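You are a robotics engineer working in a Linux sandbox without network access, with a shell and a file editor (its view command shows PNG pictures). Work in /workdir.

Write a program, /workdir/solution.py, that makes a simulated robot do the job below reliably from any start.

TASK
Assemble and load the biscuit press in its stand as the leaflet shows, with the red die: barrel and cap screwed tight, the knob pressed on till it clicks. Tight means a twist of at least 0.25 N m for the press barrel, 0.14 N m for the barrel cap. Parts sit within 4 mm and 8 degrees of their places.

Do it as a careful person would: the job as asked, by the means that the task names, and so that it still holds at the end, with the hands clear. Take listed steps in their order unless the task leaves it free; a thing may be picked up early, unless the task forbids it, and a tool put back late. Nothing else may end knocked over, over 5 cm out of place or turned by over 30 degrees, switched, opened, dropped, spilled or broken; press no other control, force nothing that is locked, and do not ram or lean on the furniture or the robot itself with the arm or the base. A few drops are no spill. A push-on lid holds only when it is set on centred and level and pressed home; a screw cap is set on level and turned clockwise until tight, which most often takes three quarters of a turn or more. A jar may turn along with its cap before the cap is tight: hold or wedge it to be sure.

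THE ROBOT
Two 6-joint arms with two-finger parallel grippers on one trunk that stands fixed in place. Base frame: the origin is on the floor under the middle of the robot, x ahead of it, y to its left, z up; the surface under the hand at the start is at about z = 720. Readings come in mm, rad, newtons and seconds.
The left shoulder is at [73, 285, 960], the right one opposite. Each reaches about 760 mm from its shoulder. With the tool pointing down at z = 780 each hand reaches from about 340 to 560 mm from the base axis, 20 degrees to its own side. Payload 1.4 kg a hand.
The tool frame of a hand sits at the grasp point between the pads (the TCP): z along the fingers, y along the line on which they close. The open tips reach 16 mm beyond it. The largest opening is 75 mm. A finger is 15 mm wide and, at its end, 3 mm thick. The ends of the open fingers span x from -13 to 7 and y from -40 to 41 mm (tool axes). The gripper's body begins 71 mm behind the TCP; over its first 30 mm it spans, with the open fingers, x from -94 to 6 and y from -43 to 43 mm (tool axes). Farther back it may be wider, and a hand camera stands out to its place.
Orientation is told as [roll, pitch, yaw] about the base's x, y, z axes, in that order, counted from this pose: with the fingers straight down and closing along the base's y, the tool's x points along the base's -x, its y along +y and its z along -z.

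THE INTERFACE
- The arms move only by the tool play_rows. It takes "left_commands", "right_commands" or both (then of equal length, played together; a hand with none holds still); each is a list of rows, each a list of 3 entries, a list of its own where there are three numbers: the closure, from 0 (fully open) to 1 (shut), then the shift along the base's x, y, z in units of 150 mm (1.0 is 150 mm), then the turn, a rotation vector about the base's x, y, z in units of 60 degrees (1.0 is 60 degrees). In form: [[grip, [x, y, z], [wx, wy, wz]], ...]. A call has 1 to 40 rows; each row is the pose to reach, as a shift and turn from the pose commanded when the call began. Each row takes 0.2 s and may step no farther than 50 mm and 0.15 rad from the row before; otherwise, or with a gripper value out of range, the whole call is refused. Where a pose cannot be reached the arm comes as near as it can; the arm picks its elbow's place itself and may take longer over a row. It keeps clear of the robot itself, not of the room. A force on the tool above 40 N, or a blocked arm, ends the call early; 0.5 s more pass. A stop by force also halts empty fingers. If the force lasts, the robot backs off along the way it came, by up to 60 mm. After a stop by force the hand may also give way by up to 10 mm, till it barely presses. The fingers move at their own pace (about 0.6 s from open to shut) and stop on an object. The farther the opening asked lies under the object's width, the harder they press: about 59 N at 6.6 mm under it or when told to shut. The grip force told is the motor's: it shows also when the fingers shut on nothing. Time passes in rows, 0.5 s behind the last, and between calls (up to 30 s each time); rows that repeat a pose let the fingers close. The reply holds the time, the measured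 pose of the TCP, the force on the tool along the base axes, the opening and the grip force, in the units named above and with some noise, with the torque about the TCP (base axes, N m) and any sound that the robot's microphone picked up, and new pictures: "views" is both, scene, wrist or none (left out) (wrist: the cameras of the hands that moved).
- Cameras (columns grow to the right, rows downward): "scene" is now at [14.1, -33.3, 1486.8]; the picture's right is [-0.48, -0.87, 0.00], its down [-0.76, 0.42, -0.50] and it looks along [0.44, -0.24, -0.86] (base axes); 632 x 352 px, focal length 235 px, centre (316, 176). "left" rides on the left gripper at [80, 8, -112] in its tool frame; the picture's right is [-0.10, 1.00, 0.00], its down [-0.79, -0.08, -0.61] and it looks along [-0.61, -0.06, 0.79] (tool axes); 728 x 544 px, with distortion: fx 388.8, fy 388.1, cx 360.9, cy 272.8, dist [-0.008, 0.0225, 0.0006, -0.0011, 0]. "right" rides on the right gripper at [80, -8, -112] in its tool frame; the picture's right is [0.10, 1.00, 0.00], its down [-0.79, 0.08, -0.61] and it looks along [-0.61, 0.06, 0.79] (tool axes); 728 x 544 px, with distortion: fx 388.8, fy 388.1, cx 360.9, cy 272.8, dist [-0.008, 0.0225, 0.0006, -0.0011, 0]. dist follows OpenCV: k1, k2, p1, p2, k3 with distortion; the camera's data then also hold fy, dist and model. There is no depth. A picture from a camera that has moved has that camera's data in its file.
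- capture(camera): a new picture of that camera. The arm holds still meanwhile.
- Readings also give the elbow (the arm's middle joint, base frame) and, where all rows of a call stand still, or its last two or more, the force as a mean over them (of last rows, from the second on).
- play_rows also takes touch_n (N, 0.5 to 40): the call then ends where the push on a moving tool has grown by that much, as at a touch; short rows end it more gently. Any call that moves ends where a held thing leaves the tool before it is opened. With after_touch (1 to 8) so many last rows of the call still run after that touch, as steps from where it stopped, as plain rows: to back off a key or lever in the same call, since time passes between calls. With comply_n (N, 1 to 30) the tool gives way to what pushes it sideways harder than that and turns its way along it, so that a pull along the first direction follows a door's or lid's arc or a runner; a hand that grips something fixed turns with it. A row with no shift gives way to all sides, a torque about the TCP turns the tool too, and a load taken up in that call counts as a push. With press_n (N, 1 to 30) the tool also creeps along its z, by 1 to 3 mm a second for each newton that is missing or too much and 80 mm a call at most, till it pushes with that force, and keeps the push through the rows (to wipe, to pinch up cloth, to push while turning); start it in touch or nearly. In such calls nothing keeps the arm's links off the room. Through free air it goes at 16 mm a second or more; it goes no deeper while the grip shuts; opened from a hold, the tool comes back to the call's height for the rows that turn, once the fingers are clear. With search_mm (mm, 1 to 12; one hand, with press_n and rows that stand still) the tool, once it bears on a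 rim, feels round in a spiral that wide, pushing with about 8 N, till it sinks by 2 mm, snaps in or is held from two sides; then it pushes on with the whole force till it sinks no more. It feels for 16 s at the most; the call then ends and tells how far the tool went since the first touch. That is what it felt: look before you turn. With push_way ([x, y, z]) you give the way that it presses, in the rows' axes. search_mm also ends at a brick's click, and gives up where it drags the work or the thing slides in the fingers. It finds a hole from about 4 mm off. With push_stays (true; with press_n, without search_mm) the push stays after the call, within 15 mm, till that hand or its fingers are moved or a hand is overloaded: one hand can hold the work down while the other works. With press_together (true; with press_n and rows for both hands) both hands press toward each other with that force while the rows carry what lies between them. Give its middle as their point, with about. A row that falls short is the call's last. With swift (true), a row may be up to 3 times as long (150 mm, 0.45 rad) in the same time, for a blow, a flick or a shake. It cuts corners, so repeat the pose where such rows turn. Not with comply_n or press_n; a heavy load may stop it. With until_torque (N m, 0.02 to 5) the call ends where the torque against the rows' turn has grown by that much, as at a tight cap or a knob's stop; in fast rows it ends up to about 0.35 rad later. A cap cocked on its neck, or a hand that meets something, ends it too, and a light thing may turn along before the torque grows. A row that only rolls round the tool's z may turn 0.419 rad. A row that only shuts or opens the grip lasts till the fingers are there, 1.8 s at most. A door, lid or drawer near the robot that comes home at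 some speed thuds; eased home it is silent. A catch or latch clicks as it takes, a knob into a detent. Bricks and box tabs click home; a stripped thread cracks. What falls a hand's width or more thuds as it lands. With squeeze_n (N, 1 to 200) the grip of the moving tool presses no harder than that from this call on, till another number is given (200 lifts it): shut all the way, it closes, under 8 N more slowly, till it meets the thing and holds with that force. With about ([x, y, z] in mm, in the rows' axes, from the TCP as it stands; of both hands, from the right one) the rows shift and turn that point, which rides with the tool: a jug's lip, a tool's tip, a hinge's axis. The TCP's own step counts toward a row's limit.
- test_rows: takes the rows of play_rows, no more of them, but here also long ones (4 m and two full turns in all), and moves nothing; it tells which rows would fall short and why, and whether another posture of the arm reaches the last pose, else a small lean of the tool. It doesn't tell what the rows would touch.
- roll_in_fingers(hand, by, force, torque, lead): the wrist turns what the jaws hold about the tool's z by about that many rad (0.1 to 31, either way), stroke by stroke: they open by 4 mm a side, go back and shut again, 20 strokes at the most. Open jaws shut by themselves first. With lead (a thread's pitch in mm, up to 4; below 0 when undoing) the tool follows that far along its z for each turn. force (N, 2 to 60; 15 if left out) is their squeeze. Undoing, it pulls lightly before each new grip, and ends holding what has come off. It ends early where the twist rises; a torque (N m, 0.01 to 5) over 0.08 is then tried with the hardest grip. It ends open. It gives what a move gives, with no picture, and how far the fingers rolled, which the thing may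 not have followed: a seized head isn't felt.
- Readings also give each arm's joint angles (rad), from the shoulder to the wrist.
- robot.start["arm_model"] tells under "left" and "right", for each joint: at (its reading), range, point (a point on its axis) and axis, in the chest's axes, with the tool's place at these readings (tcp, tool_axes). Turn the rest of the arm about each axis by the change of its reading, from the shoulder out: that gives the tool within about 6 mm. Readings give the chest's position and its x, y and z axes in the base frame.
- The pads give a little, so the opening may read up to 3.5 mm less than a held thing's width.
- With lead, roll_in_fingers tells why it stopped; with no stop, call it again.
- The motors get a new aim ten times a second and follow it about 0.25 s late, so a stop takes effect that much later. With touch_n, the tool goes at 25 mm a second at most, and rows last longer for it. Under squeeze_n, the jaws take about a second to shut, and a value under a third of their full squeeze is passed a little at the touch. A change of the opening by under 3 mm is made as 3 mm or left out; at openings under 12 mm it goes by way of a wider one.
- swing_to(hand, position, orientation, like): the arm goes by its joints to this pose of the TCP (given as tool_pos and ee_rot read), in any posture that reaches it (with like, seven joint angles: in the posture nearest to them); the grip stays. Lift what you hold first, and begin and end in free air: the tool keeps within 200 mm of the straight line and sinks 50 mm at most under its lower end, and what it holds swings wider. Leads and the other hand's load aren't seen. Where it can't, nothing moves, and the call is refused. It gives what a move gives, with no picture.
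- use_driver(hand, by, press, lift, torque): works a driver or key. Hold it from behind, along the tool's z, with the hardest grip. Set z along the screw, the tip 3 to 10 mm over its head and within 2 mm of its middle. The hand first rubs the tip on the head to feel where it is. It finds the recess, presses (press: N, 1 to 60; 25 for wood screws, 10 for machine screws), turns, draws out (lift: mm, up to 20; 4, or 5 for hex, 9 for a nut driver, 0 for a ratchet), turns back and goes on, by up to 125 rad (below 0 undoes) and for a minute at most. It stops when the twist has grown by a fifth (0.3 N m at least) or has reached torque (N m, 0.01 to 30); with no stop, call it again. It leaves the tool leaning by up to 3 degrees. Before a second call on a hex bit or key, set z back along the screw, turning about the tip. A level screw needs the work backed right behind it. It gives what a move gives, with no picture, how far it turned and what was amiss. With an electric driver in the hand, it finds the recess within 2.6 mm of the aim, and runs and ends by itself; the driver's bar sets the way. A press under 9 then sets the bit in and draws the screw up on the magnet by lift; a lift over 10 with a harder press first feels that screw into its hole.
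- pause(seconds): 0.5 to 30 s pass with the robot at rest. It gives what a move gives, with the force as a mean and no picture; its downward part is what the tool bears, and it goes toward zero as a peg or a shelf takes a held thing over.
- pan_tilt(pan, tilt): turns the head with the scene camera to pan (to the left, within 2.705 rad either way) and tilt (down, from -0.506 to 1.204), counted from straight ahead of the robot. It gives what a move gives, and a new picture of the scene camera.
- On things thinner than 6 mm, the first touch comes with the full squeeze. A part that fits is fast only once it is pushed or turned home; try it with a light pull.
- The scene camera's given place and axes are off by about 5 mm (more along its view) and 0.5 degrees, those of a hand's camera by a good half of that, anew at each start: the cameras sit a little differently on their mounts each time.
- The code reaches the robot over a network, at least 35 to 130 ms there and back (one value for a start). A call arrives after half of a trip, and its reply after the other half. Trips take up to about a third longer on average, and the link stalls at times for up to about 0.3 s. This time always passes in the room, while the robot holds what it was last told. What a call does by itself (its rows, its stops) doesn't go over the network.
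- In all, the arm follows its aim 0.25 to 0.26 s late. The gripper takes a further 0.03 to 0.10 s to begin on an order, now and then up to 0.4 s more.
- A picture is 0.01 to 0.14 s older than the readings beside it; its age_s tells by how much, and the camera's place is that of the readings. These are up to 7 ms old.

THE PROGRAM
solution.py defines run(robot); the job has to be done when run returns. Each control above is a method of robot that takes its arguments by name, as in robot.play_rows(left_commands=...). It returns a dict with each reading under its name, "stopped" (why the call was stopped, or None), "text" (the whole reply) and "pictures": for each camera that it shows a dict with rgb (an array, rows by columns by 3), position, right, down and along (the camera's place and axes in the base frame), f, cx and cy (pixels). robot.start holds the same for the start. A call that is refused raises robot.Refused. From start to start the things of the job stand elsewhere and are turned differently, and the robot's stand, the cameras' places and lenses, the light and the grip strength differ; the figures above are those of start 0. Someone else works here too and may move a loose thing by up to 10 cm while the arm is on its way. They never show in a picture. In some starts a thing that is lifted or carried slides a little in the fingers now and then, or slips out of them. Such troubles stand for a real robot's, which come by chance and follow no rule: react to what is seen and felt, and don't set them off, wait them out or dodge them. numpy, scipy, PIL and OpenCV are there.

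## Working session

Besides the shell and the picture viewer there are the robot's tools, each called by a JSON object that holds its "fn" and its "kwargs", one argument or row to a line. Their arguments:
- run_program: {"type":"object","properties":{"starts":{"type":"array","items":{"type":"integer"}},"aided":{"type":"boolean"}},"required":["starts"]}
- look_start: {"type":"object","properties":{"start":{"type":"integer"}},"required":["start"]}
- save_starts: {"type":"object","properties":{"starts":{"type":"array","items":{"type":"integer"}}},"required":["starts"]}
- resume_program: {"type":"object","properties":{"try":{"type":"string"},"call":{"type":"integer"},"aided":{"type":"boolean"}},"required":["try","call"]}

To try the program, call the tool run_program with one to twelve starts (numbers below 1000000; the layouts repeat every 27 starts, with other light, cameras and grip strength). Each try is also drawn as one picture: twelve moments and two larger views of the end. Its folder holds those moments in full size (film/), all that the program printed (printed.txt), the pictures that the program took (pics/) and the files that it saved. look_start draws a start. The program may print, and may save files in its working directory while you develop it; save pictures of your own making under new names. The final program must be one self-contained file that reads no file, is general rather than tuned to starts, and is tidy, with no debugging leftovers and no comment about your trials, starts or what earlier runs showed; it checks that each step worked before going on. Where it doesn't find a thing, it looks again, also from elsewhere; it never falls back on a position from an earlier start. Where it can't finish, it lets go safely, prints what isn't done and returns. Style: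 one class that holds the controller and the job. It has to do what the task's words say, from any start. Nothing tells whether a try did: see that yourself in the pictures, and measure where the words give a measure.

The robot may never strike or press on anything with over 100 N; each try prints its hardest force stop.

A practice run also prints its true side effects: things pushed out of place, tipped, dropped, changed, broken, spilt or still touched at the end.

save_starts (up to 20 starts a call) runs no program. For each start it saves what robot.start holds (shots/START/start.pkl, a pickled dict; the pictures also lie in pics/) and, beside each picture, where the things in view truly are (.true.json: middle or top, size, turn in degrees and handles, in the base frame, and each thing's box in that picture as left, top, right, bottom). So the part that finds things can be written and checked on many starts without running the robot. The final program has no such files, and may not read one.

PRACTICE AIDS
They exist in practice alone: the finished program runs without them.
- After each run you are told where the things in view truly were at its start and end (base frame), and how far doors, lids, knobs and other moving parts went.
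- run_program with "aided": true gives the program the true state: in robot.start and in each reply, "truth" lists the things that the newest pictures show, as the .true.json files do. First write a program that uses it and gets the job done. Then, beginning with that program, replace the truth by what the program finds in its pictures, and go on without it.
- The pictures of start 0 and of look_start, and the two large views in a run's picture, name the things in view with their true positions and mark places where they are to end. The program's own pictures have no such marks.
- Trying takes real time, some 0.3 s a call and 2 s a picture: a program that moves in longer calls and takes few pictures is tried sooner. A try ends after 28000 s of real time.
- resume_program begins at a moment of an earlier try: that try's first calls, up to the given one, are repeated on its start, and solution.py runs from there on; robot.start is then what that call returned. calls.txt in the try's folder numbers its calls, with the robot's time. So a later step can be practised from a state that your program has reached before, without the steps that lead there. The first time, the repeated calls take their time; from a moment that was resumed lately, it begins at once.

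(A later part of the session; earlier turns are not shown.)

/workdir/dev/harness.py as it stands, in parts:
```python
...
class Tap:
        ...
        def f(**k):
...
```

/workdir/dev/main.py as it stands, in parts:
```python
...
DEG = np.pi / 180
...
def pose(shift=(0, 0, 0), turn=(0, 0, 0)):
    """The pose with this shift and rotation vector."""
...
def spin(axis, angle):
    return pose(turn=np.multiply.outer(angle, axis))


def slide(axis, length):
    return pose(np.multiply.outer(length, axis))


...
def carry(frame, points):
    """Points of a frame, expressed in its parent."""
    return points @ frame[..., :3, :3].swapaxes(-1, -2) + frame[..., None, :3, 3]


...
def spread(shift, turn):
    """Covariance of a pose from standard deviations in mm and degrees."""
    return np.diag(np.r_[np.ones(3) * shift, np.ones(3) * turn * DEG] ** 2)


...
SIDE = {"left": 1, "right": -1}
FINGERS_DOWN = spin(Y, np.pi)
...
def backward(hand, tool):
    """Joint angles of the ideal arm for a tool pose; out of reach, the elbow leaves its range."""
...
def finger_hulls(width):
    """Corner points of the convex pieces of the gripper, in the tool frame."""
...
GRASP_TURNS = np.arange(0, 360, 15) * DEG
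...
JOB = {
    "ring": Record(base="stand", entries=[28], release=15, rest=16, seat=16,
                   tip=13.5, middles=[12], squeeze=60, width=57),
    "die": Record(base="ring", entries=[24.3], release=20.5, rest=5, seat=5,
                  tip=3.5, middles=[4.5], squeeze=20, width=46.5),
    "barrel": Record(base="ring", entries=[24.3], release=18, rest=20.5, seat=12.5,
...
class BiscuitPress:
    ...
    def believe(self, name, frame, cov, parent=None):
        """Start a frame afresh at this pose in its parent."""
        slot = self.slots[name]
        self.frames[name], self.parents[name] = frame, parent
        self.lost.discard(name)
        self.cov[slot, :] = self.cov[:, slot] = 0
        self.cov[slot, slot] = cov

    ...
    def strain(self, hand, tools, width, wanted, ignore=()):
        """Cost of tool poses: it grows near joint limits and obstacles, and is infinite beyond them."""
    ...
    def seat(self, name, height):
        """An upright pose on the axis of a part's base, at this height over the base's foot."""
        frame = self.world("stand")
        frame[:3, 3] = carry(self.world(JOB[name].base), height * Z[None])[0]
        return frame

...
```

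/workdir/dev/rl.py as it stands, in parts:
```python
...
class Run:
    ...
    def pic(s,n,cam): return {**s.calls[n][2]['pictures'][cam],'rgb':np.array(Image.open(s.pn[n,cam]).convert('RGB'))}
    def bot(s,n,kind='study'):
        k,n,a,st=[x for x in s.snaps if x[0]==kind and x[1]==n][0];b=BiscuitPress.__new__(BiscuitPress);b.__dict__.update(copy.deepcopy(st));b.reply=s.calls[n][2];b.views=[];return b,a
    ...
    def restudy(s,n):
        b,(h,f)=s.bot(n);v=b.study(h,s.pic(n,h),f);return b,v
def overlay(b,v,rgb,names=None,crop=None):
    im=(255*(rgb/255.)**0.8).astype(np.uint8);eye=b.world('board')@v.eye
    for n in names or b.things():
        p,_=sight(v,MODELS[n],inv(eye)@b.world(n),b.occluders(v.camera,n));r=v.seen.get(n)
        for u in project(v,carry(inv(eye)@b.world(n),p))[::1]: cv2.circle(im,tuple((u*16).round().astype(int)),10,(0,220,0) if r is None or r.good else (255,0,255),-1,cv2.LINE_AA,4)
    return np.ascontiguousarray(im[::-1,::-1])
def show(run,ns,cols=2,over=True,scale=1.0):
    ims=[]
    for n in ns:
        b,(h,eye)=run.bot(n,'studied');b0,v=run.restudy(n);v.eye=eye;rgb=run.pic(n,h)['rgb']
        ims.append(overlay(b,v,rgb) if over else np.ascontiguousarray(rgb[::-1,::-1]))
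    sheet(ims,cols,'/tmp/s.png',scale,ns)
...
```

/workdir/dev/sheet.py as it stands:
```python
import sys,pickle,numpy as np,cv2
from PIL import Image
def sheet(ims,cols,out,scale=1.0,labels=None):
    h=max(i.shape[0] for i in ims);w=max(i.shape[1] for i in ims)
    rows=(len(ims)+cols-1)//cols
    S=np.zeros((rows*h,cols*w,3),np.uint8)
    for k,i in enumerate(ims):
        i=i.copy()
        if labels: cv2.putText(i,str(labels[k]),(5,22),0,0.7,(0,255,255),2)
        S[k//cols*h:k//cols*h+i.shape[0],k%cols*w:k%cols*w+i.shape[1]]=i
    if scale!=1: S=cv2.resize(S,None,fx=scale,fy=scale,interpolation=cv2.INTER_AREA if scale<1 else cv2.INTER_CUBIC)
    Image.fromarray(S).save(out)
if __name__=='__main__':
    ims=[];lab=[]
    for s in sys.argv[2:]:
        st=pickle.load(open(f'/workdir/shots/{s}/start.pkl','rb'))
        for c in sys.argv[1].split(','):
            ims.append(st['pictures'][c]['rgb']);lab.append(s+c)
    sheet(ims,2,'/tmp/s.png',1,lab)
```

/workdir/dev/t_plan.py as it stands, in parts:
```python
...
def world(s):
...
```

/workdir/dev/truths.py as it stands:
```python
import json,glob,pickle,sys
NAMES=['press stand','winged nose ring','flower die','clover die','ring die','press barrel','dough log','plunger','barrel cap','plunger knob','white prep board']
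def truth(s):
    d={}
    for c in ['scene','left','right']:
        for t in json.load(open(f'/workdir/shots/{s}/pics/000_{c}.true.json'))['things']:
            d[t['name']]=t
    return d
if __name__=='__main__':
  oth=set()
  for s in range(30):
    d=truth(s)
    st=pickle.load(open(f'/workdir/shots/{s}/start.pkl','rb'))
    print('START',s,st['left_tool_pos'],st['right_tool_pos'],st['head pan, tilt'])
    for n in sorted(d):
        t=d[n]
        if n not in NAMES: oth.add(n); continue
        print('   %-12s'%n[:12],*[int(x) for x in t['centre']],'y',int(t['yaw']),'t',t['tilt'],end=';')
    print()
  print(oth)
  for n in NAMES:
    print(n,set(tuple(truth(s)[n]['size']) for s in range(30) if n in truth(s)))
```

```bash
cd /workdir/dev; cat rl.py; cat src/3_vision.py
```

```text
"load harness logs"
import sys,pickle,glob,time,copy;sys.path.insert(0,'/workdir/dev')
from main import *
from PIL import Image
from truths import truth
from sheet import sheet
np.set_printoptions(precision=1,suppress=True,linewidth=220)
TN={'stand':'press stand','ring':'winged nose ring','die':'flower die','green die':'clover die','yellow die':'ring die','barrel':'press barrel','dough':'dough log','plunger':'plunger','cap':'barrel cap','knob':'plunger knob','board':'white prep board'}
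def dirs(n,s='*'): return sorted(glob.glob(f'/workdir/runs/{int(n):03d}_start{s}'),key=lambda d:int(d.split('start')[-1]))
class Run:
    def __init__(s,d,start=None):
        if start is not None: d=dirs(d,start)[0]
        s.d=d;s.start=int(d.split('start')[-1].split('_')[0]);s.calls,s.snaps=pickle.load(open(d+'/log.pkl','rb'))
        s.files=sorted((f for f in glob.glob(d+'/pics/*.png') if not f.split('/')[-1].startswith('000')),key=lambda f:int(f.split('/')[-1].split('_')[0]))
        s.pn={};k=0
        for i,c in enumerate(s.calls):
            for cam in (c[2]['pictures'] if i else ()): s.pn[i,cam]=s.files[k];assert s.files[k].endswith(cam+'.png');k+=1
    def pic(s,n,cam): return {**s.calls[n][2]['pictures'][cam],'rgb':np.array(Image.open(s.pn[n,cam]).convert('RGB'))}
    def bot(s,n,kind='study'):
        k,n,a,st=[x for x in s.snaps if x[0]==kind and x[1]==n][0];b=BiscuitPress.__new__(BiscuitPress);b.__dict__.update(copy.deepcopy(st));b.reply=s.calls[n][2];b.views=[];return b,a
    def looks(s): return [(x[1],x[2][0]) for x in s.snaps if x[0]=='study']
    def restudy(s,n):
        b,(h,f)=s.bot(n);v=b.study(h,s.pic(n,h),f);return b,v
def overlay(b,v,rgb,names=None,crop=None):
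    im=(255*(rgb/255.)**0.8).astype(np.uint8);eye=b.world('board')@v.eye
    for n in names or b.things():
        p,_=sight(v,MODELS[n],inv(eye)@b.world(n),b.occluders(v.camera,n));r=v.seen.get(n)
        for u in project(v,carry(inv(eye)@b.world(n),p))[::1]: cv2.circle(im,tuple((u*16).round().astype(int)),10,(0,220,0) if r is None or r.good else (255,0,255),-1,cv2.LINE_AA,4)
    return np.ascontiguousarray(im[::-1,::-1])
def show(run,ns,cols=2,over=True,scale=1.0):
    ims=[]
    for n in ns:
        b,(h,eye)=run.bot(n,'studied');b0,v=run.restudy(n);v.eye=eye;rgb=run.pic(n,h)['rgb']
        ims.append(overlay(b,v,rgb) if over else np.ascontiguousarray(rgb[::-1,::-1]))
    sheet(ims,cols,'/tmp/s.png',scale,ns)
def terr(b,s,n):
    T=truth(s%27);B=T['white prep board'];Bp=pose([*B['centre'][:2],730],Z*B['yaw']*DEG)
    f=inv(b.world('board'))@b.world(n);sk=carry(f,MODELS[n].skin);c=carry(f,MODELS[n].centre[None])[0]
    return c-carry(inv(Bp),np.array([T[TN[n]]['centre']]))[0],lean(f)/DEG-T[TN[n]]['tilt']

# ---------------------------------------------------------------- pictures

def ramp(values, low, high):
    return np.clip((values - low) / (high - low), 0, 1)


def make_view(picture):
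    """A picture with its lens, gradients and colour classes; free marks the usable pixels."""
    image = cv2.GaussianBlur(picture["rgb"].astype(np.float32), (0, 0), 0.7)
    red, green, blue = cv2.split(image)
    bright = np.maximum(np.maximum(red, green), blue) + 10
    level = bright / np.percentile(np.minimum(green, red), 92)
    tints = {"red": ramp((red - np.maximum(green, blue)) / bright, 0.25, 0.4),
             "green": ramp((green - np.maximum(red, blue)) / bright, 0.04, 0.14)}
    tints["yellow"] = ramp((np.minimum(red, green) - blue) / bright, 0.16, 0.26) * (1 - tints["red"])
    plain = 1 - np.maximum.reduce(list(tints.values()))
    tints.update(dark=ramp(level, 0.62, 0.45) * plain, dim=ramp(level, 0.9, 0.7),
                 steel=ramp(level, 0.08, 0.2) * plain, pale=ramp(level, 0.6, 0.8))
    return Record(dx=cv2.Sobel(image, -1, 1, 0, scale=1 / 8), dy=cv2.Sobel(image, -1, 0, 1, scale=1 / 8),
                  focal=np.float32([picture["f"], picture.get("fy", picture["f"])]),
                  centre=np.float32([picture["cx"], picture["cy"]]),
                  lens=np.float32(picture.get("dist", np.zeros(5))),
                  free=np.ones(red.shape, np.uint8), tints=tints, flows={}, ahead=None, seen={})


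def camera_pose(picture):
    axes = np.array([picture["right"], picture["down"], picture["along"]], float).T
    return pose(picture["position"], Rotation.from_matrix(axes).as_rotvec())


def project(view, points):
    """Pixels of points in the camera's frame."""
    depth = np.maximum(points[..., 2], 1)
    x, y = points[..., 0] / depth, points[..., 1] / depth
    k1, k2, p1, p2, _ = view.lens
    r = np.minimum(x * x + y * y, 3)
    gain = 1 + r * (k1 + r * k2) + 2 * (p1 * y + p2 * x).clip(-0.01, 0.01)
    return np.stack([x * gain + p2 * r, y * gain + p1 * r], -1) * view.focal + view.centre


def sample(image, pixels):
    """Image values at an (m, n, 2) array of pixels; zero outside."""
    return cv2.remap(image, np.float32(pixels).clip(-9, 9999), None, cv2.INTER_LINEAR)


def cover(view, free, points):
    """Clear the mask where a convex piece lies, given by its corners in the camera's frame."""
    if points[:, 2].min() > 5:
        corners = cv2.convexHull(project(view, points).round().astype(np.int32))
        cv2.fillConvexPoly(free, corners, 0)
        cv2.polylines(free, [corners], True, 0, 5)


def flow(view, blur):
    """Edge directions as doubled-angle vectors of about unit length, blurred."""
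    if blur not in view.flows:
        if blur:
            view.flows[blur] = cv2.GaussianBlur(flow(view, 0), (0, 0), blur)
        else:
            xx, yy, xy = (view.dx**2).mean(2), (view.dy**2).mean(2), (view.dx * view.dy).mean(2)
            weight = view.free / (xx + yy + 6 + cv2.GaussianBlur(xx + yy, (0, 0), 3))
            view.flows[blur] = np.dstack([(xx - yy) * weight, 2 * xy * weight])
    return view.flows[blur]


def edges(shape, eye):
    """Edge points and tangents of a shape that it does not itself hide from the eye."""
    sides = []
    for r, z0, z1 in shape.walls:
        opening = np.arccos(r / max(r, np.hypot(eye[0], eye[1])))
        for angle in np.arctan2(eye[1], eye[0]) + np.array([opening, -opening]):
            sides.append([(r * np.cos(angle), r * np.sin(angle), z) for z in (z0, z1)])
    points, tangents = (np.vstack(pair) for pair in zip((shape.points, shape.tangents), along(sides, 2)))
    shown = ~hidden(shape, points, eye)
    return points[shown], tangents[shown]


def concealed(points, others):
    """Which points of the camera's frame lie behind other things, given as (shape, pose)."""
    out = np.zeros(len(points), bool)
    for shape, frame in others:
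        back = inv(frame)
        out |= hidden(shape, carry(back, points), back[:3, 3], -0.3)
    return out


def sight(view, shape, frame, others):
    """The edges of a shape at a pose (camera frame) that the picture can show."""
    points, tangents = edges(shape, inv(frame)[:3, 3])
    seen = carry(frame, points)
    pixels = project(view, seen)
    shown = (seen[:, 2] > 30) & (pixels > 3).all(1) & (pixels < np.array(view.free.shape[::-1]) - 4).all(1)
    free = sample(view.free, pixels[None])[0] > 0
    shown &= free if view.ahead is None else free | (seen @ view.ahead[:3] + view.ahead[3] > 0)
    shown[shown] = ~concealed(seen[shown], others)
    return points[shown], tangents[shown]


def image_normals(view, frame, points, tangents):
    pixels = project(view, carry(frame, points))
    way = project(view, carry(frame, points + 0.1 * tangents)) - pixels
    return pixels, way[:, ::-1] * (-1, 1) / (norm(way, axis=1, keepdims=True) + 1e-9)


def thin(points, tangents, most):
    keep = np.linspace(0, len(points) - 1, min(most, len(points))).astype(int)
    return points[keep], tangents[keep]


def colour_votes(view, shape, frames, middle, free, others=()):
    """For poses near a middle one: the summed colour agreement of the tint points, and how many show."""
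    agree, shown = np.zeros((2, len(frames)))
    eye = inv(middle)[:3, 3]
    for tint, points in shape.tints:
        if len(shape.walls):
            points = carry(spin(Z, np.arctan2(eye[1], eye[0])), points)
            points = points[(distance(shape, points) < 0) | ~hidden(shape, points, eye)]
        points = points[~concealed(carry(middle, points), others)]
        if len(points):
            pixels = project(view, carry(np.float32(frames), np.float32(points)))
            usable = sample(free, pixels)
            agree += (sample(view.tints[tint], pixels) * usable).sum(1)
            shown += usable.sum(1)
    return agree, shown


def edge_votes(view, frames, middle, points, tangents, blur, free):
    """For poses near a middle one: the summed edge agreement of the points, and how many show."""
    x, y = image_normals(view, middle, points, tangents)[1].T
    pixels = project(view, carry(np.float32(frames), np.float32(points)))
    found, usable = sample(flow(view, blur), pixels), sample(free, pixels)
    return (found[..., 0] * usable) @ (x * x - y * y) + (found[..., 1] * usable) @ (2 * x * y), usable.sum(1)


def pixel_slopes(view, frame, points, normals):
    """How a small motion of the frame moves each point's pixel along its normal."""
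    seen = carry(frame, points)
    pull = normals * view.focal / seen[:, 2:]
    pull = np.c_[pull, -(pull * seen[:, :2]).sum(1) / seen[:, 2]] @ frame[:3, :3]
    return np.c_[pull, np.cross(points, pull)]


def anneal(view, shape, guess, cov, others):
    """Coarse pose search: ever narrower random draws from the prior, kept by edges and colour."""
    points, tangents = thin(*sight(view, shape, guess, others), 110)
    if len(points) < 12:
        return guess
    root = np.linalg.cholesky(cov)
    slopes = pixel_slopes(view, guess, points, image_normals(view, guess, points, tangents)[1])
    doubt = np.sqrt(((slopes @ root) ** 2).sum(1).mean())
    chance, best, width = np.random.default_rng(0), np.zeros((1, 6)), 1.3
    while doubt * width > 1.2:
        count = int(np.clip(150 * doubt * width, 600, 6000))
        draws = np.vstack([best, best[chance.integers(len(best), size=count)]
                           + width * chance.standard_normal((count, 6))])
        frames = guess @ nudge(draws @ root.T)
        blur = 4 if doubt * width > 14 else 2.5 if doubt * width > 5 else 1.2
        score = edge_votes(view, frames, frames[0], points, tangents, blur, view.free)[0] / len(points)
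        agree, shown = colour_votes(view, shape, frames, frames[0], view.free, others)
        score *= (agree + 2) / (shown + 2) * np.exp(-0.004 * (draws**2).sum(1))
        best, width = draws[np.argsort(-score)[:25]], width * 0.4
    return guess @ nudge(root @ best[0])


def edge_offsets(view, pixels, normals, reach):
    """The three strongest edges across each pixel's normal: their offsets and weights."""
    steps = np.arange(-reach - 1, reach + 1.01, 0.5)
    line = pixels[:, None] + steps[:, None] * normals[:, None]
    dx, dy = sample(view.dx, line), sample(view.dy, line)
    x, y = normals[:, 0, None, None], normals[:, 1, None, None]
    across, aside = (np.sqrt((g**2).mean(2)) for g in (dx * x + dy * y, dy * x - dx * y))
    before, here, after = across[:, :-2], across[:, 1:-1], across[:, 2:]
    peak = (here > before) & (here >= after) & (here > 1.2) & (aside[:, 1:-1] < 0.5 * here + 0.3)
    offsets = steps[1:-1] + 0.25 * (before - after) / np.minimum(before - 2 * here + after, -1e-6)
    order = np.argsort(-here * peak, 1)[:, :3]
    return np.take_along_axis(offsets * peak, order, 1), np.take_along_axis(ramp(here, 0, 8) * peak, order, 1)


def fit(view, shape, guess, cov, others=()):
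    """Fit a shape to a picture from a prior pose (camera frame); None if too little of it shows."""
    prior, frame = inv(cov), anneal(view, shape, guess, cov, others)
    for reach, scale in ((4, 2), (3, 1.2), (2, 0.7)):
        points, tangents = sight(view, shape, frame, others)
        if len(points) < 16:
            return None
        pixels, normals = image_normals(view, frame, points, tangents)
        offsets, strengths = edge_offsets(view, pixels, normals, reach)
        slopes, rows = pixel_slopes(view, frame, points, normals), np.arange(len(points))
        for _ in range(4):
            misses = offsets - ((project(view, carry(frame, points)) - pixels) * normals).sum(1)[:, None]
            weights = strengths / (1 + (misses / scale) ** 2) ** 2
            miss, weight = misses[rows, weights.argmax(1)], weights.max(1)
            information = prior + slopes.T @ (slopes * weight[:, None])
            pull = slopes.T @ (weight * miss) - prior @ twist(inv(guess) @ frame)
            frame = frame @ nudge(solve(information, pull))
    step = twist(inv(guess) @ frame)
    agree, shown = colour_votes(view, shape, frame[None], frame, view.free, others)
    allowed = np.maximum(1, 0.45 * view.focal[0] / carry(frame, points)[:, 2])
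    matched = ((abs(misses) < allowed[:, None]) * ramp(strengths, 0, 0.3)).max(1)
    support = matched.mean() * (agree[0] + 3) / (shown[0] + 3)
    return Record(frame=frame, cov=inv(information), count=len(points), support=support,
                  surprise=step @ prior @ step)


def in_view(view, point, margin=90):
    """Whether a point of the camera's frame lies in or near the picture."""
    pixel = project(view, point)
    return point[2] > 40 and (pixel > -margin).all() and (pixel < np.array(view.free.shape[::-1]) + margin).all()


def shows(view, name):
    """Whether a picture has confirmed a thing."""
    return name in view.seen and view.seen[name].good


def shortlist(shape, views, masks, groups, tile=120.0, count=8):
    """The most promising distinct poses among groups of candidates (turn, positions), over all views."""
    scores, poses = [np.zeros(0)], [np.zeros((0, 4, 4))]
    for turn, spots in groups:
        tiles = np.floor(spots[:, :2] / tile) @ (1, 1000)
        for key in np.unique(tiles):
            frames = pose(spots[tiles == key]) @ turn
            middle = pose(spots[tiles == key].mean(0)) @ turn
            usable = [(view, inv(view.eye), free) for view, free in zip(views, masks)
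                      if in_view(view, (inv(view.eye) @ middle)[:3, 3])]
            usable = sorted(usable, key=lambda entry: norm((entry[1] @ middle)[:3, 3]))[:4]
            agree, shown = sum((np.array(colour_votes(view, shape, back @ frames, back @ middle, free))
                                for view, back, free in usable), np.zeros((2, len(frames))))
            colour = agree / (shown + 1)
            frames, colour = frames[colour > 0.45], colour[colour > 0.45]
            if len(frames):
                agree, shown = sum(np.array(edge_votes(
                    view, back @ frames, back @ middle, *thin(*edges(shape, inv(back @ middle)[:3, 3]), 60),
                    2.0, free)) for view, back, free in usable)
                scores.append(agree / (shown + 40) * colour)
                poses.append(frames)
    poses, best = np.vstack(poses)[np.argsort(-np.concatenate(scores))], []
    while len(poses) and len(best) < count:
        best.append(poses[0])
        poses = poses[(norm(poses[:, :3, 3] - best[-1][:3, 3], axis=1) > 14)
                      | (poses[:, :3, 2] @ best[-1][:3, 2] < 0.7)]
    return best


def grid(*axes):
    return np.stack(np.meshgrid(*axes, indexing="ij"), -1).reshape(-1, len(axes))
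```

```bash
cd /workdir/dev; export OMP_NUM_THREADS=1; cat > /tmp/a.py <<'E'
from rl import *
ims=[]
for s,ns in ((3,(371,385)),(13,(337,352))):
    r=Run(20,s)
    for n in ns:
        b,(h,eye)=r.bot(n,'studied');b0,v=r.restudy(n);v.eye=eye;rgb=r.pic(n,h)['rgb']
        ims.append(cv2.resize(overlay(b,v,rgb,['plunger'])[150:480,180:560],None,fx=1.8,fy=1.8))
sheet(ims,2,'/tmp/s.png',1)
r=Run(20,5);show(r,[111,114,117,119,122,128],3,scale=0.8)
import shutil;shutil.copy('/tmp/s.png','/tmp/s2.png');sheet(ims,2,'/tmp/s.png',1)
E
PYTHONPATH=. python /tmp/a.py
```

```text
Traceback (most recent call last):
  File "/tmp/a.py", line 1, in <module>
    from rl import *
  File "/workdir/dev/rl.py", line 3, in <module>
    from main import *
  File "/workdir/dev/main.py", line 12, in <module>
    import cv2
ModuleNotFoundError: No module named 'cv2'
```

View /tmp/s.png

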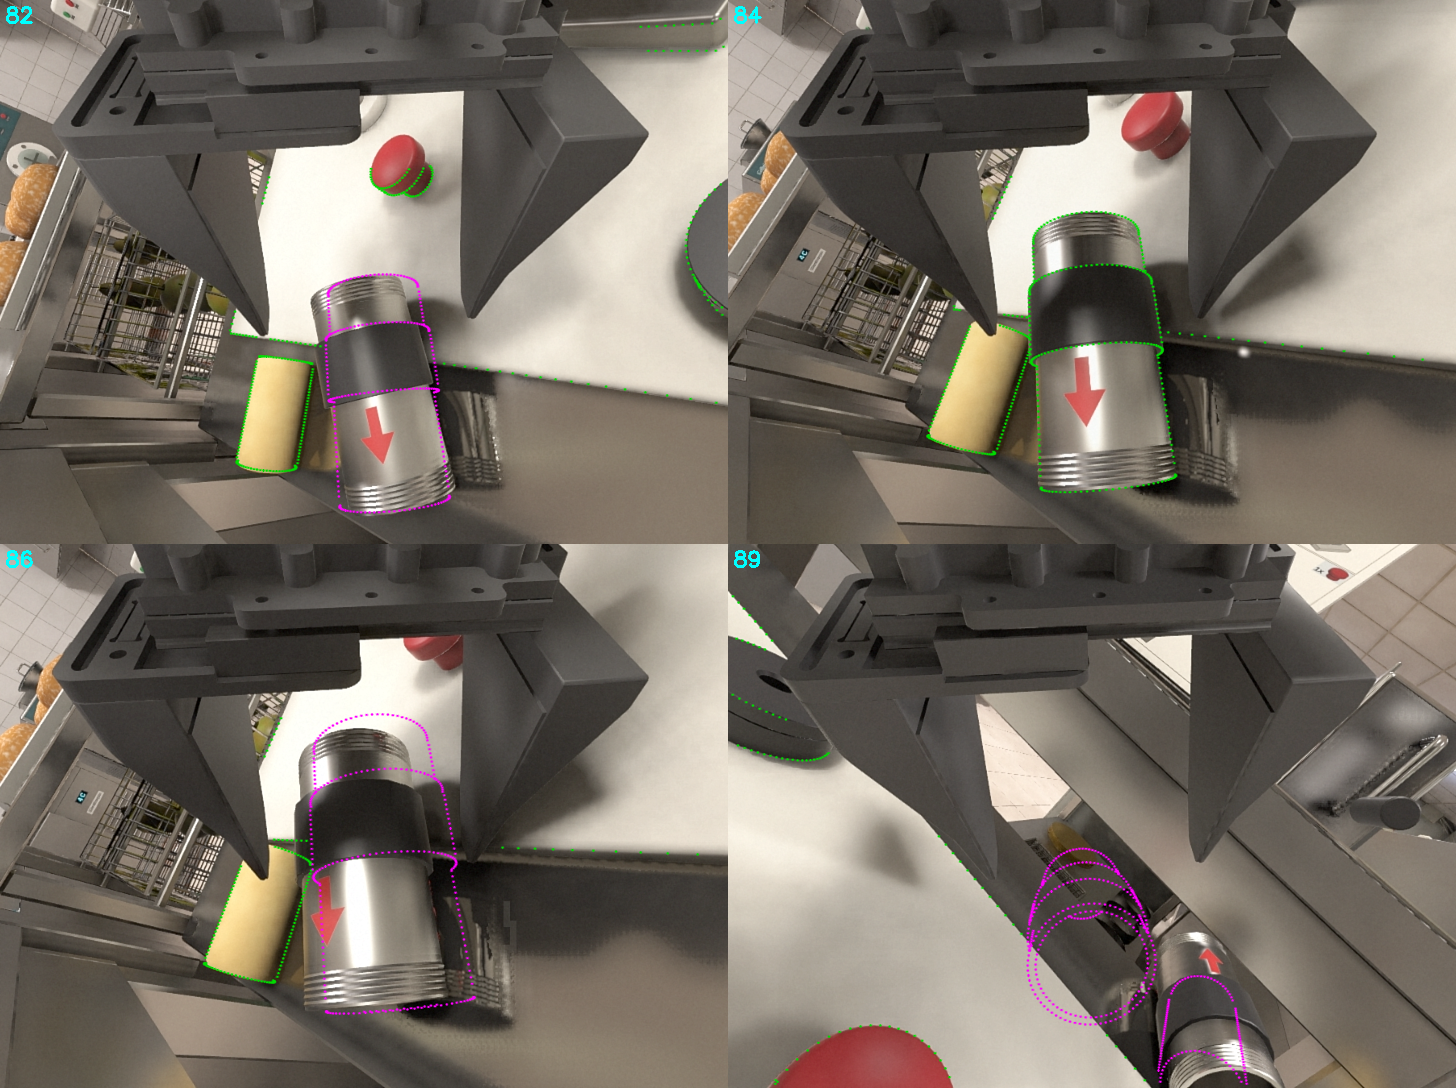

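View /tmp/s2.png

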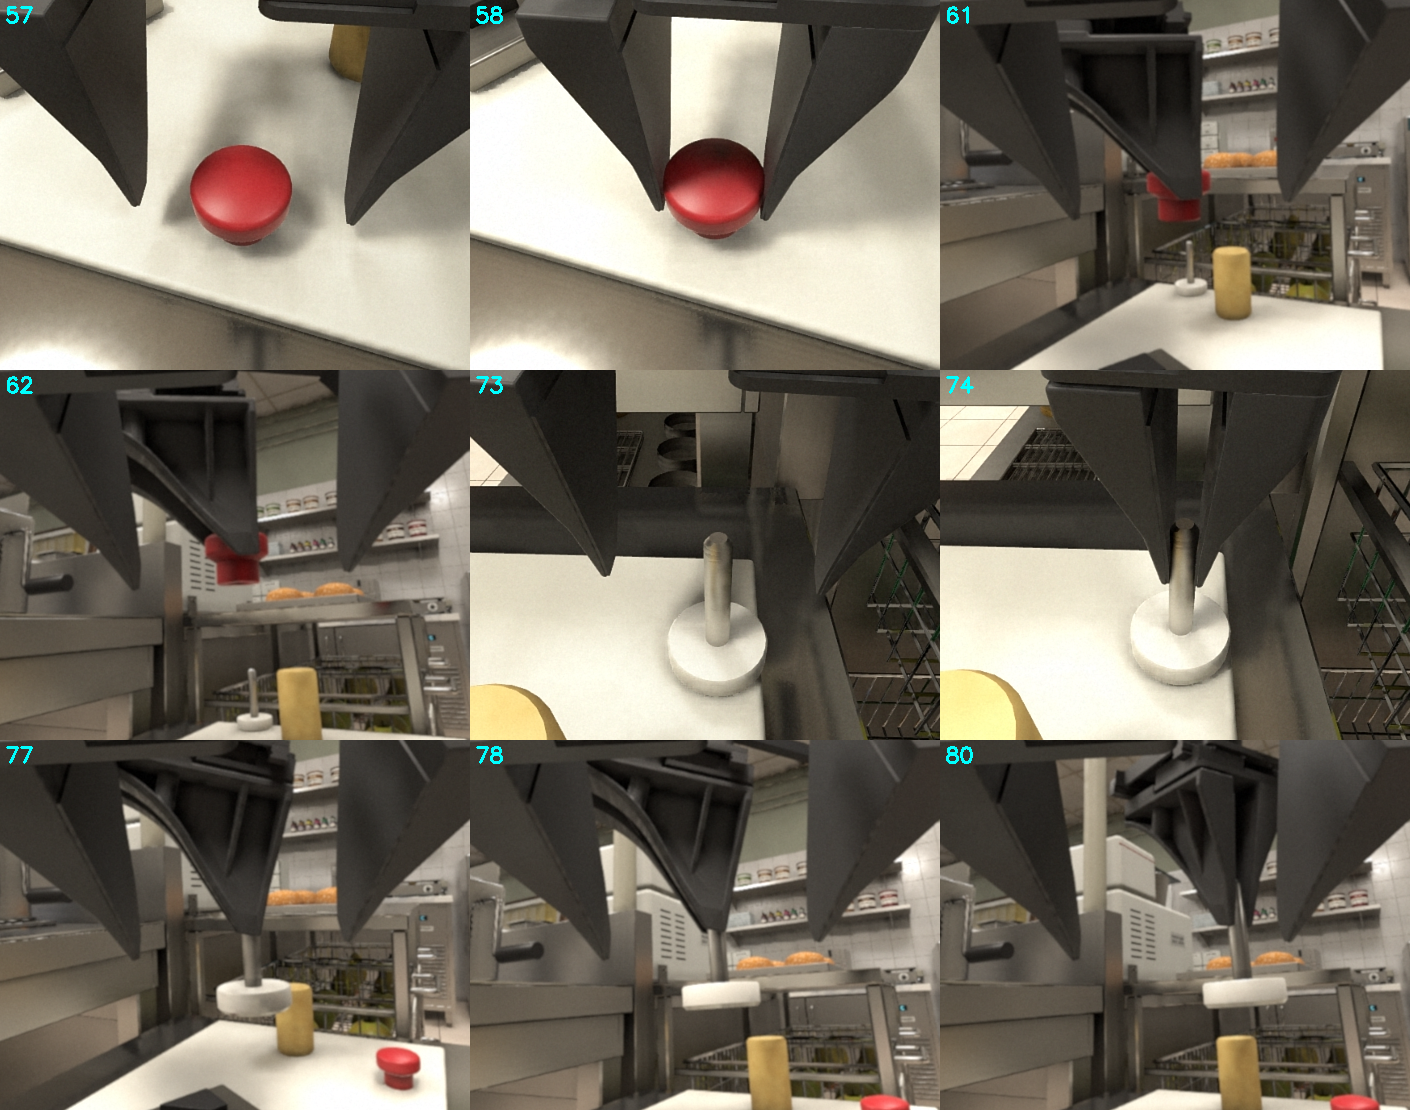

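```bash
cd /workdir/dev; export OMP_NUM_THREADS=1; echo $PYTHONPATH; cat > py.sh <<'E'
#!/bin/bash
# run python from stdin with dev/ importable
cd /workdir/dev; export OMP_NUM_THREADS=1 OPENBLAS_NUM_THREADS=1; rm -f /tmp/s.png /tmp/s2.png; python - "$@"
E
chmod +x py.sh; ./py.sh < /tmp/a.py; ls -la /tmp/s*.png
```

```text
-rw-r--r-- 1 agent agent 1416884 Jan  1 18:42 /tmp/s.png
-rw-r--r-- 1 agent agent 2186757 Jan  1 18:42 /tmp/s2.png
-rw-r--r-- 1 agent agent 3276838 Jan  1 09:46 /tmp/s3.png
```

View /tmp/s.png

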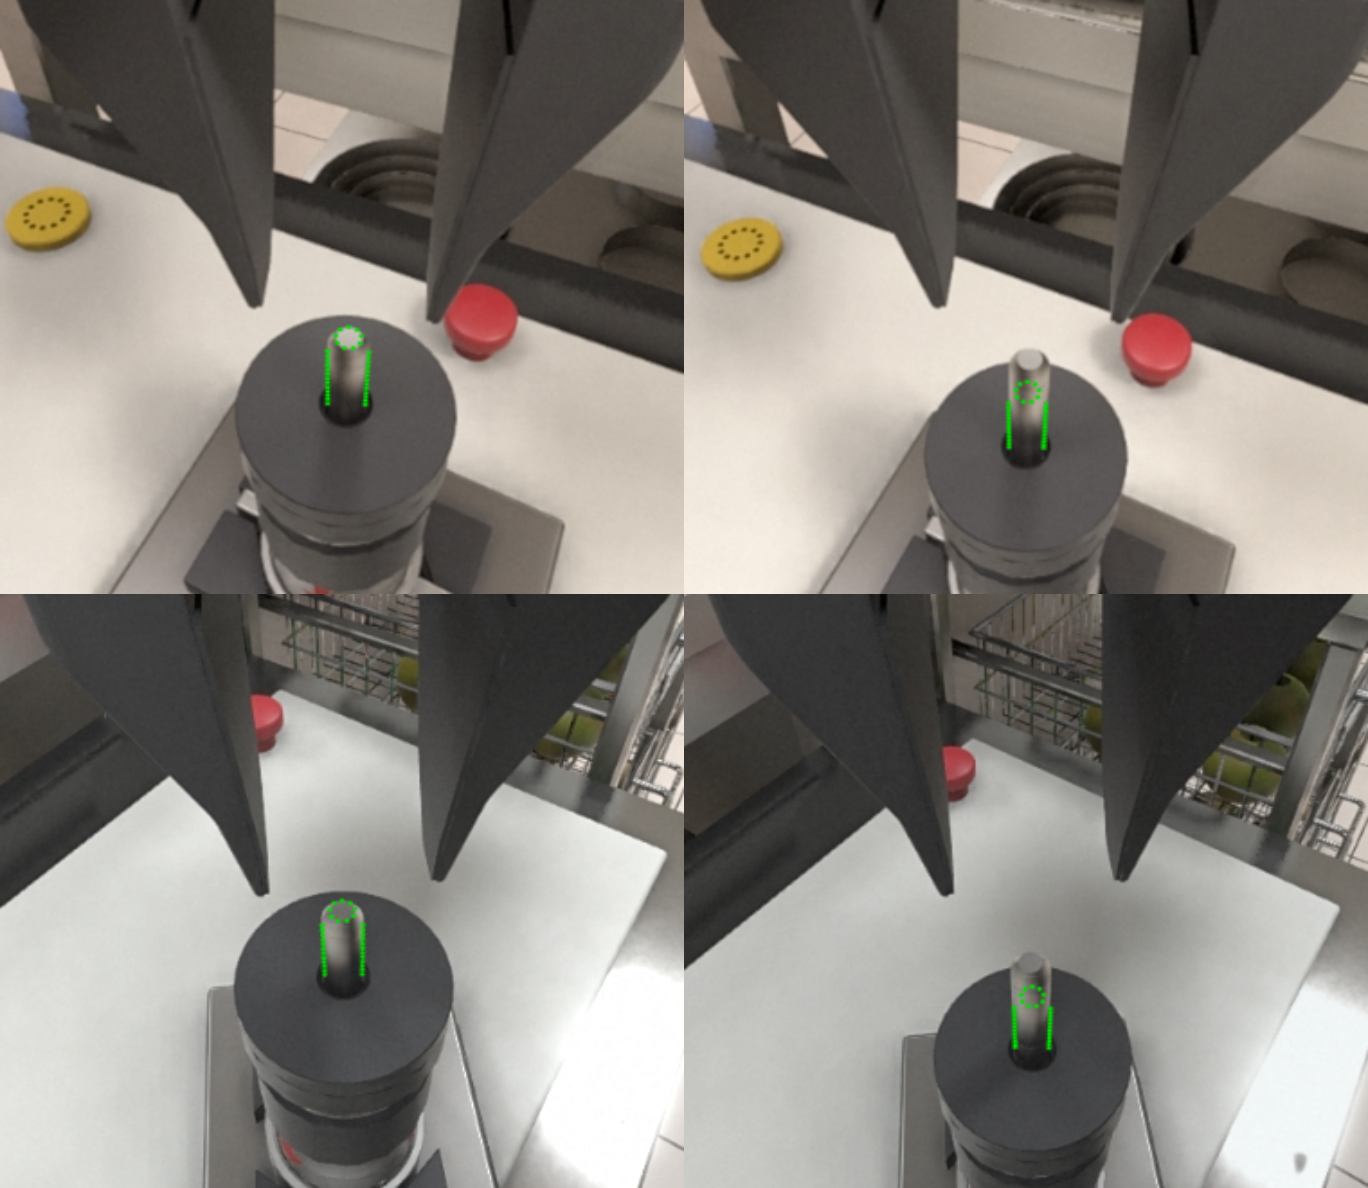

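View /tmp/s2.png

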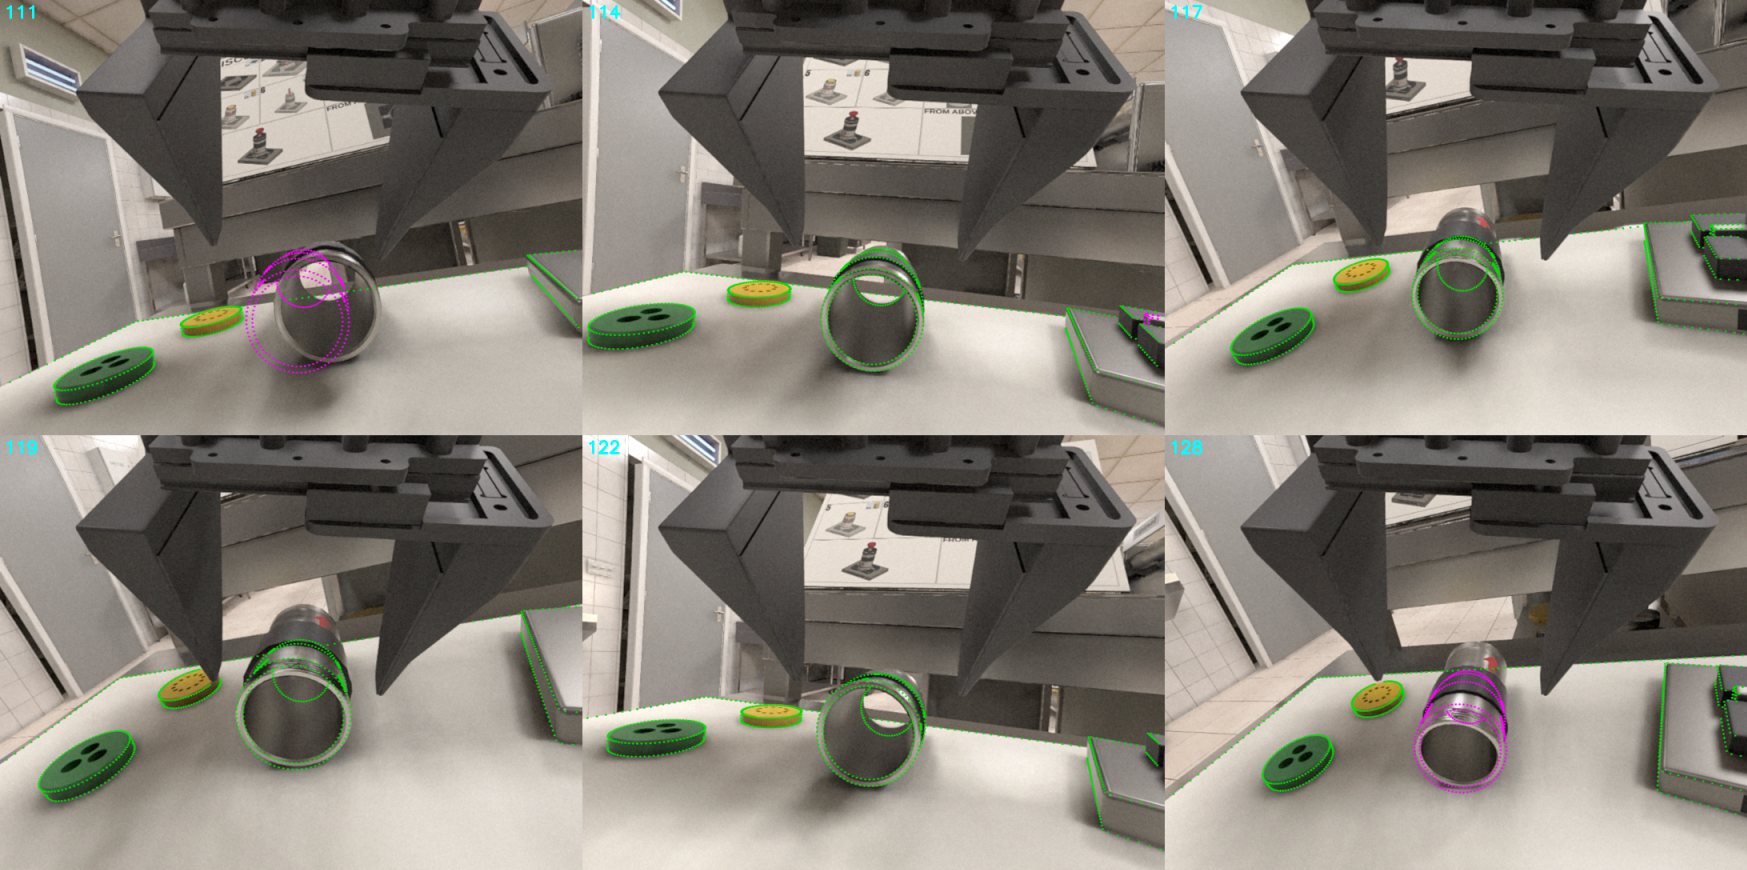

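```bash
cd /workdir/dev
./py.sh <<'E'
from t_plan import *
# gap needed between cap top and knob foot
for tilt in (90,86,82,78,74):
    out=[]
    for pz in (11,12.5,14):
        T=spin(Y,-tilt*DEG)@FINGERS_DOWN@pose((1,0,-pz))
        hs=finger_hulls(9)[:2]
        pts=np.vstack([carry(T,np.array([a+(b-a)*t for a in h for b in h for t in np.linspace(0,1,40)])) for h in hs])
        r=np.hypot(pts[:,0],pts[:,1]);lo=pts[r<29,2].min()
        out.append('%.1f'%max(pts[r<11.7,2].max()-lo,pts[r<18,2].max()-lo-16))
    print(tilt,out)
for s in range(27):
    b=world(s)
    for n in list(JOB)[:-1]: b.believe(n,inv(b.world('stand'))@b.seat(n,JOB[n].seat),spread(1,1),'stand')
    b.lost.add('knob');o='%2d %s '%(s,b.world('stand')[:2,3].round(0))
    for h in SIDE:
        o+=' | '+h[0]
        for tilt in (86,80,74):
            T=b.seat('cap',116)@spin(Z,GRASP_TURNS)@spin(Y,-tilt*DEG)@FINGERS_DOWN@pose((1,0,-13))
            c=b.strain(h,T,34,16,['cap','plunger','barrel','dough'])+0.5*b.strain(h,T@slide(Z,-45),34,16,['cap','plunger','barrel','dough'])
            k=c.argmin();o+=' %4.1f(%2d)j5=%4.0f'%(c[k],np.isfinite(c).sum(),backward(h,T[k])[4]/DEG)
    print(o)
E
```

```text
90 ['26.6', '25.4', '24.2']
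86 ['29.3', '27.4', '26.1']
82 ['31.7', '30.3', '28.3']
78 ['34.7', '33.3', '31.2']
74 ['38.6', '36.4', '34.1']
 0 [442. -84.]  | l  0.0( 9)j5= -65  0.0( 9)j5= -62  0.0( 9)j5= -59 | r  0.1( 4)j5=  63  0.0( 9)j5= -66  0.0( 9)j5= -62
 1 [296.  -8.]  | l  1.0( 2)j5= -80  0.0( 3)j5= -61  0.0( 4)j5= -57 | r  0.9( 1)j5=  79  0.0( 3)j5=  58  0.0( 3)j5=  55
 2 [557. 151.]  | l  0.0( 9)j5= -64  0.0( 9)j5= -62  0.0( 9)j5= -71 | r  0.0( 9)j5= -58  0.0( 7)j5= -56  0.0( 7)j5= -37
 3 [ 419. -108.]  | l  0.0( 9)j5= -59  0.0( 9)j5= -57  0.0( 9)j5= -54 | r  0.3( 2)j5= -69  0.0( 9)j5= -66  0.0( 9)j5= -62
 4 [385.   0.]  | l  0.1( 4)j5= -69  0.0( 8)j5= -66  0.0( 8)j5= -62 | r  0.1( 4)j5=  69  0.0( 8)j5=  48  0.0( 8)j5= -19
 5 [450.   0.]  | l  0.0( 6)j5= -54  0.0(10)j5= -52  0.0(10)j5= -65 | r  0.0( 6)j5= -54  0.0(10)j5= -52  0.0(10)j5= -65
 6 [ 637. -131.]  | l  0.0( 6)j5= -33  0.0( 6)j5= -32  0.0( 5)j5= -13 | r  0.0( 9)j5= -63  0.0( 8)j5= -61  0.0( 8)j5= -58
 7 [587.  52.]  | l  0.0( 9)j5= -61  0.0( 9)j5= -59  0.0( 9)j5= -69 | r  0.0( 9)j5= -58  0.0( 9)j5= -56  0.0( 9)j5= -54
 8 [369.  11.]  | l  0.1( 2)j5= -67  0.0( 6)j5= -64  0.0( 6)j5= -61 | r  0.1( 2)j5=  68  0.0( 6)j5=  48  0.0( 6)j5=   3
 9 [284. -99.]  | l  0.0( 3)j5= -64  0.0( 4)j5= -62  0.0( 4)j5= -21 | r  inf( 0)j5= -41  0.5( 2)j5=  77  0.0( 2)j5=  71
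10 [370. -17.]  | l  0.0( 1)j5= -65  0.0( 6)j5= -63  0.0( 6)j5= -59 | r  0.2( 1)j5=  71  0.0( 6)j5=  50  0.0( 6)j5=  27
11 [434. -26.]  | l  0.0( 6)j5= -63  0.0( 9)j5= -61  0.0( 9)j5= -70 | r  0.0( 5)j5=  62  0.0( 9)j5= -65  0.0( 9)j5= -61
12 [ 383. -109.]  | l  0.0( 8)j5= -53  0.0( 9)j5= -51  0.0( 7)j5= -49 | r  0.6( 2)j5=  71  0.1( 4)j5=  68  0.0( 5)j5=  47
13 [325. -65.]  | l  0.0( 2)j5= -62  0.0( 5)j5= -60  0.0( 5)j5= -70 | r  1.0( 1)j5=  70  0.1( 3)j5=  67  0.0( 3)j5=  62
14 [445. 169.]  | l  0.5( 4)j5=  75  0.0( 8)j5=  55  0.0( 9)j5=  52 | r  0.0( 9)j5= -63  0.0( 9)j5= -61  0.0( 9)j5= -58
15 [398.  63.]  | l  0.4( 4)j5= -75  0.0( 8)j5= -54  0.0( 9)j5= -67 | r  0.0( 7)j5= -61  0.0( 9)j5= -40  0.0( 9)j5= -38
16 [ 564. -151.]  | l  0.0( 8)j5= -60  0.0( 7)j5= -41  0.0( 7)j5= -39 | r  0.0( 9)j5= -63  0.0( 9)j5= -60  0.0( 9)j5= -70
17 [502.  87.]  | l  0.0( 6)j5= -65  0.0( 9)j5= -63  0.0( 9)j5= -59 | r  0.0( 9)j5= -52  0.0( 9)j5= -67  0.0( 8)j5= -63
18 [477. -75.]  | l  0.0( 9)j5= -64  0.0( 9)j5= -62  0.0( 9)j5= -71 | r  0.0( 5)j5= -62  0.0( 9)j5= -60  0.0( 9)j5= -70
19 [481. 103.]  | l  0.0( 4)j5= -59  0.0( 9)j5= -57  0.0(10)j5= -68 | r  0.0( 9)j5= -64  0.0( 9)j5= -62  0.0( 9)j5= -59
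20 [ 554. -127.]  | l  0.0( 8)j5= -67  0.0( 8)j5= -65  0.0( 8)j5= -46 | r  0.0( 9)j5= -54  0.0(10)j5=  67  0.0(10)j5=  63
21 [541.  60.]  | l  0.0( 8)j5= -52  0.0( 9)j5= -67  0.0( 9)j5= -64 | r  0.0( 9)j5= -54  0.0( 9)j5= -69  0.0( 9)j5= -65
22 [501.  74.]  | l  0.0( 6)j5= -67  0.0( 9)j5= -64  0.0( 9)j5= -61 | r  0.0( 9)j5= -54  0.0( 9)j5= -69  0.0( 9)j5= -65
23 [ 470. -111.]  | l  0.0( 8)j5= -68  0.0( 9)j5= -66  0.0( 9)j5= -62 | r  0.0( 5)j5=  63  0.0( 9)j5= -65  0.0( 9)j5= -61
24 [461. -52.]  | l  0.0( 9)j5=  47  0.0( 9)j5= -37  0.0( 9)j5= -36 | r  0.0( 5)j5= -58  0.0( 9)j5= -56  0.0(10)j5= -67
25 [ 566. -344.]  | l  inf( 0)j5= -35  inf( 0)j5= -34  inf( 0)j5= -34 | r  0.0( 5)j5= -50  0.0( 8)j5= -66  0.0( 8)j5= -62
26 [ 542. -115.]  | l  0.0( 9)j5= -58  0.0( 9)j5= -56  0.0( 9)j5= -53 | r  0.0( 8)j5= -64  0.0( 9)j5= -61  0.0( 9)j5= -71
```

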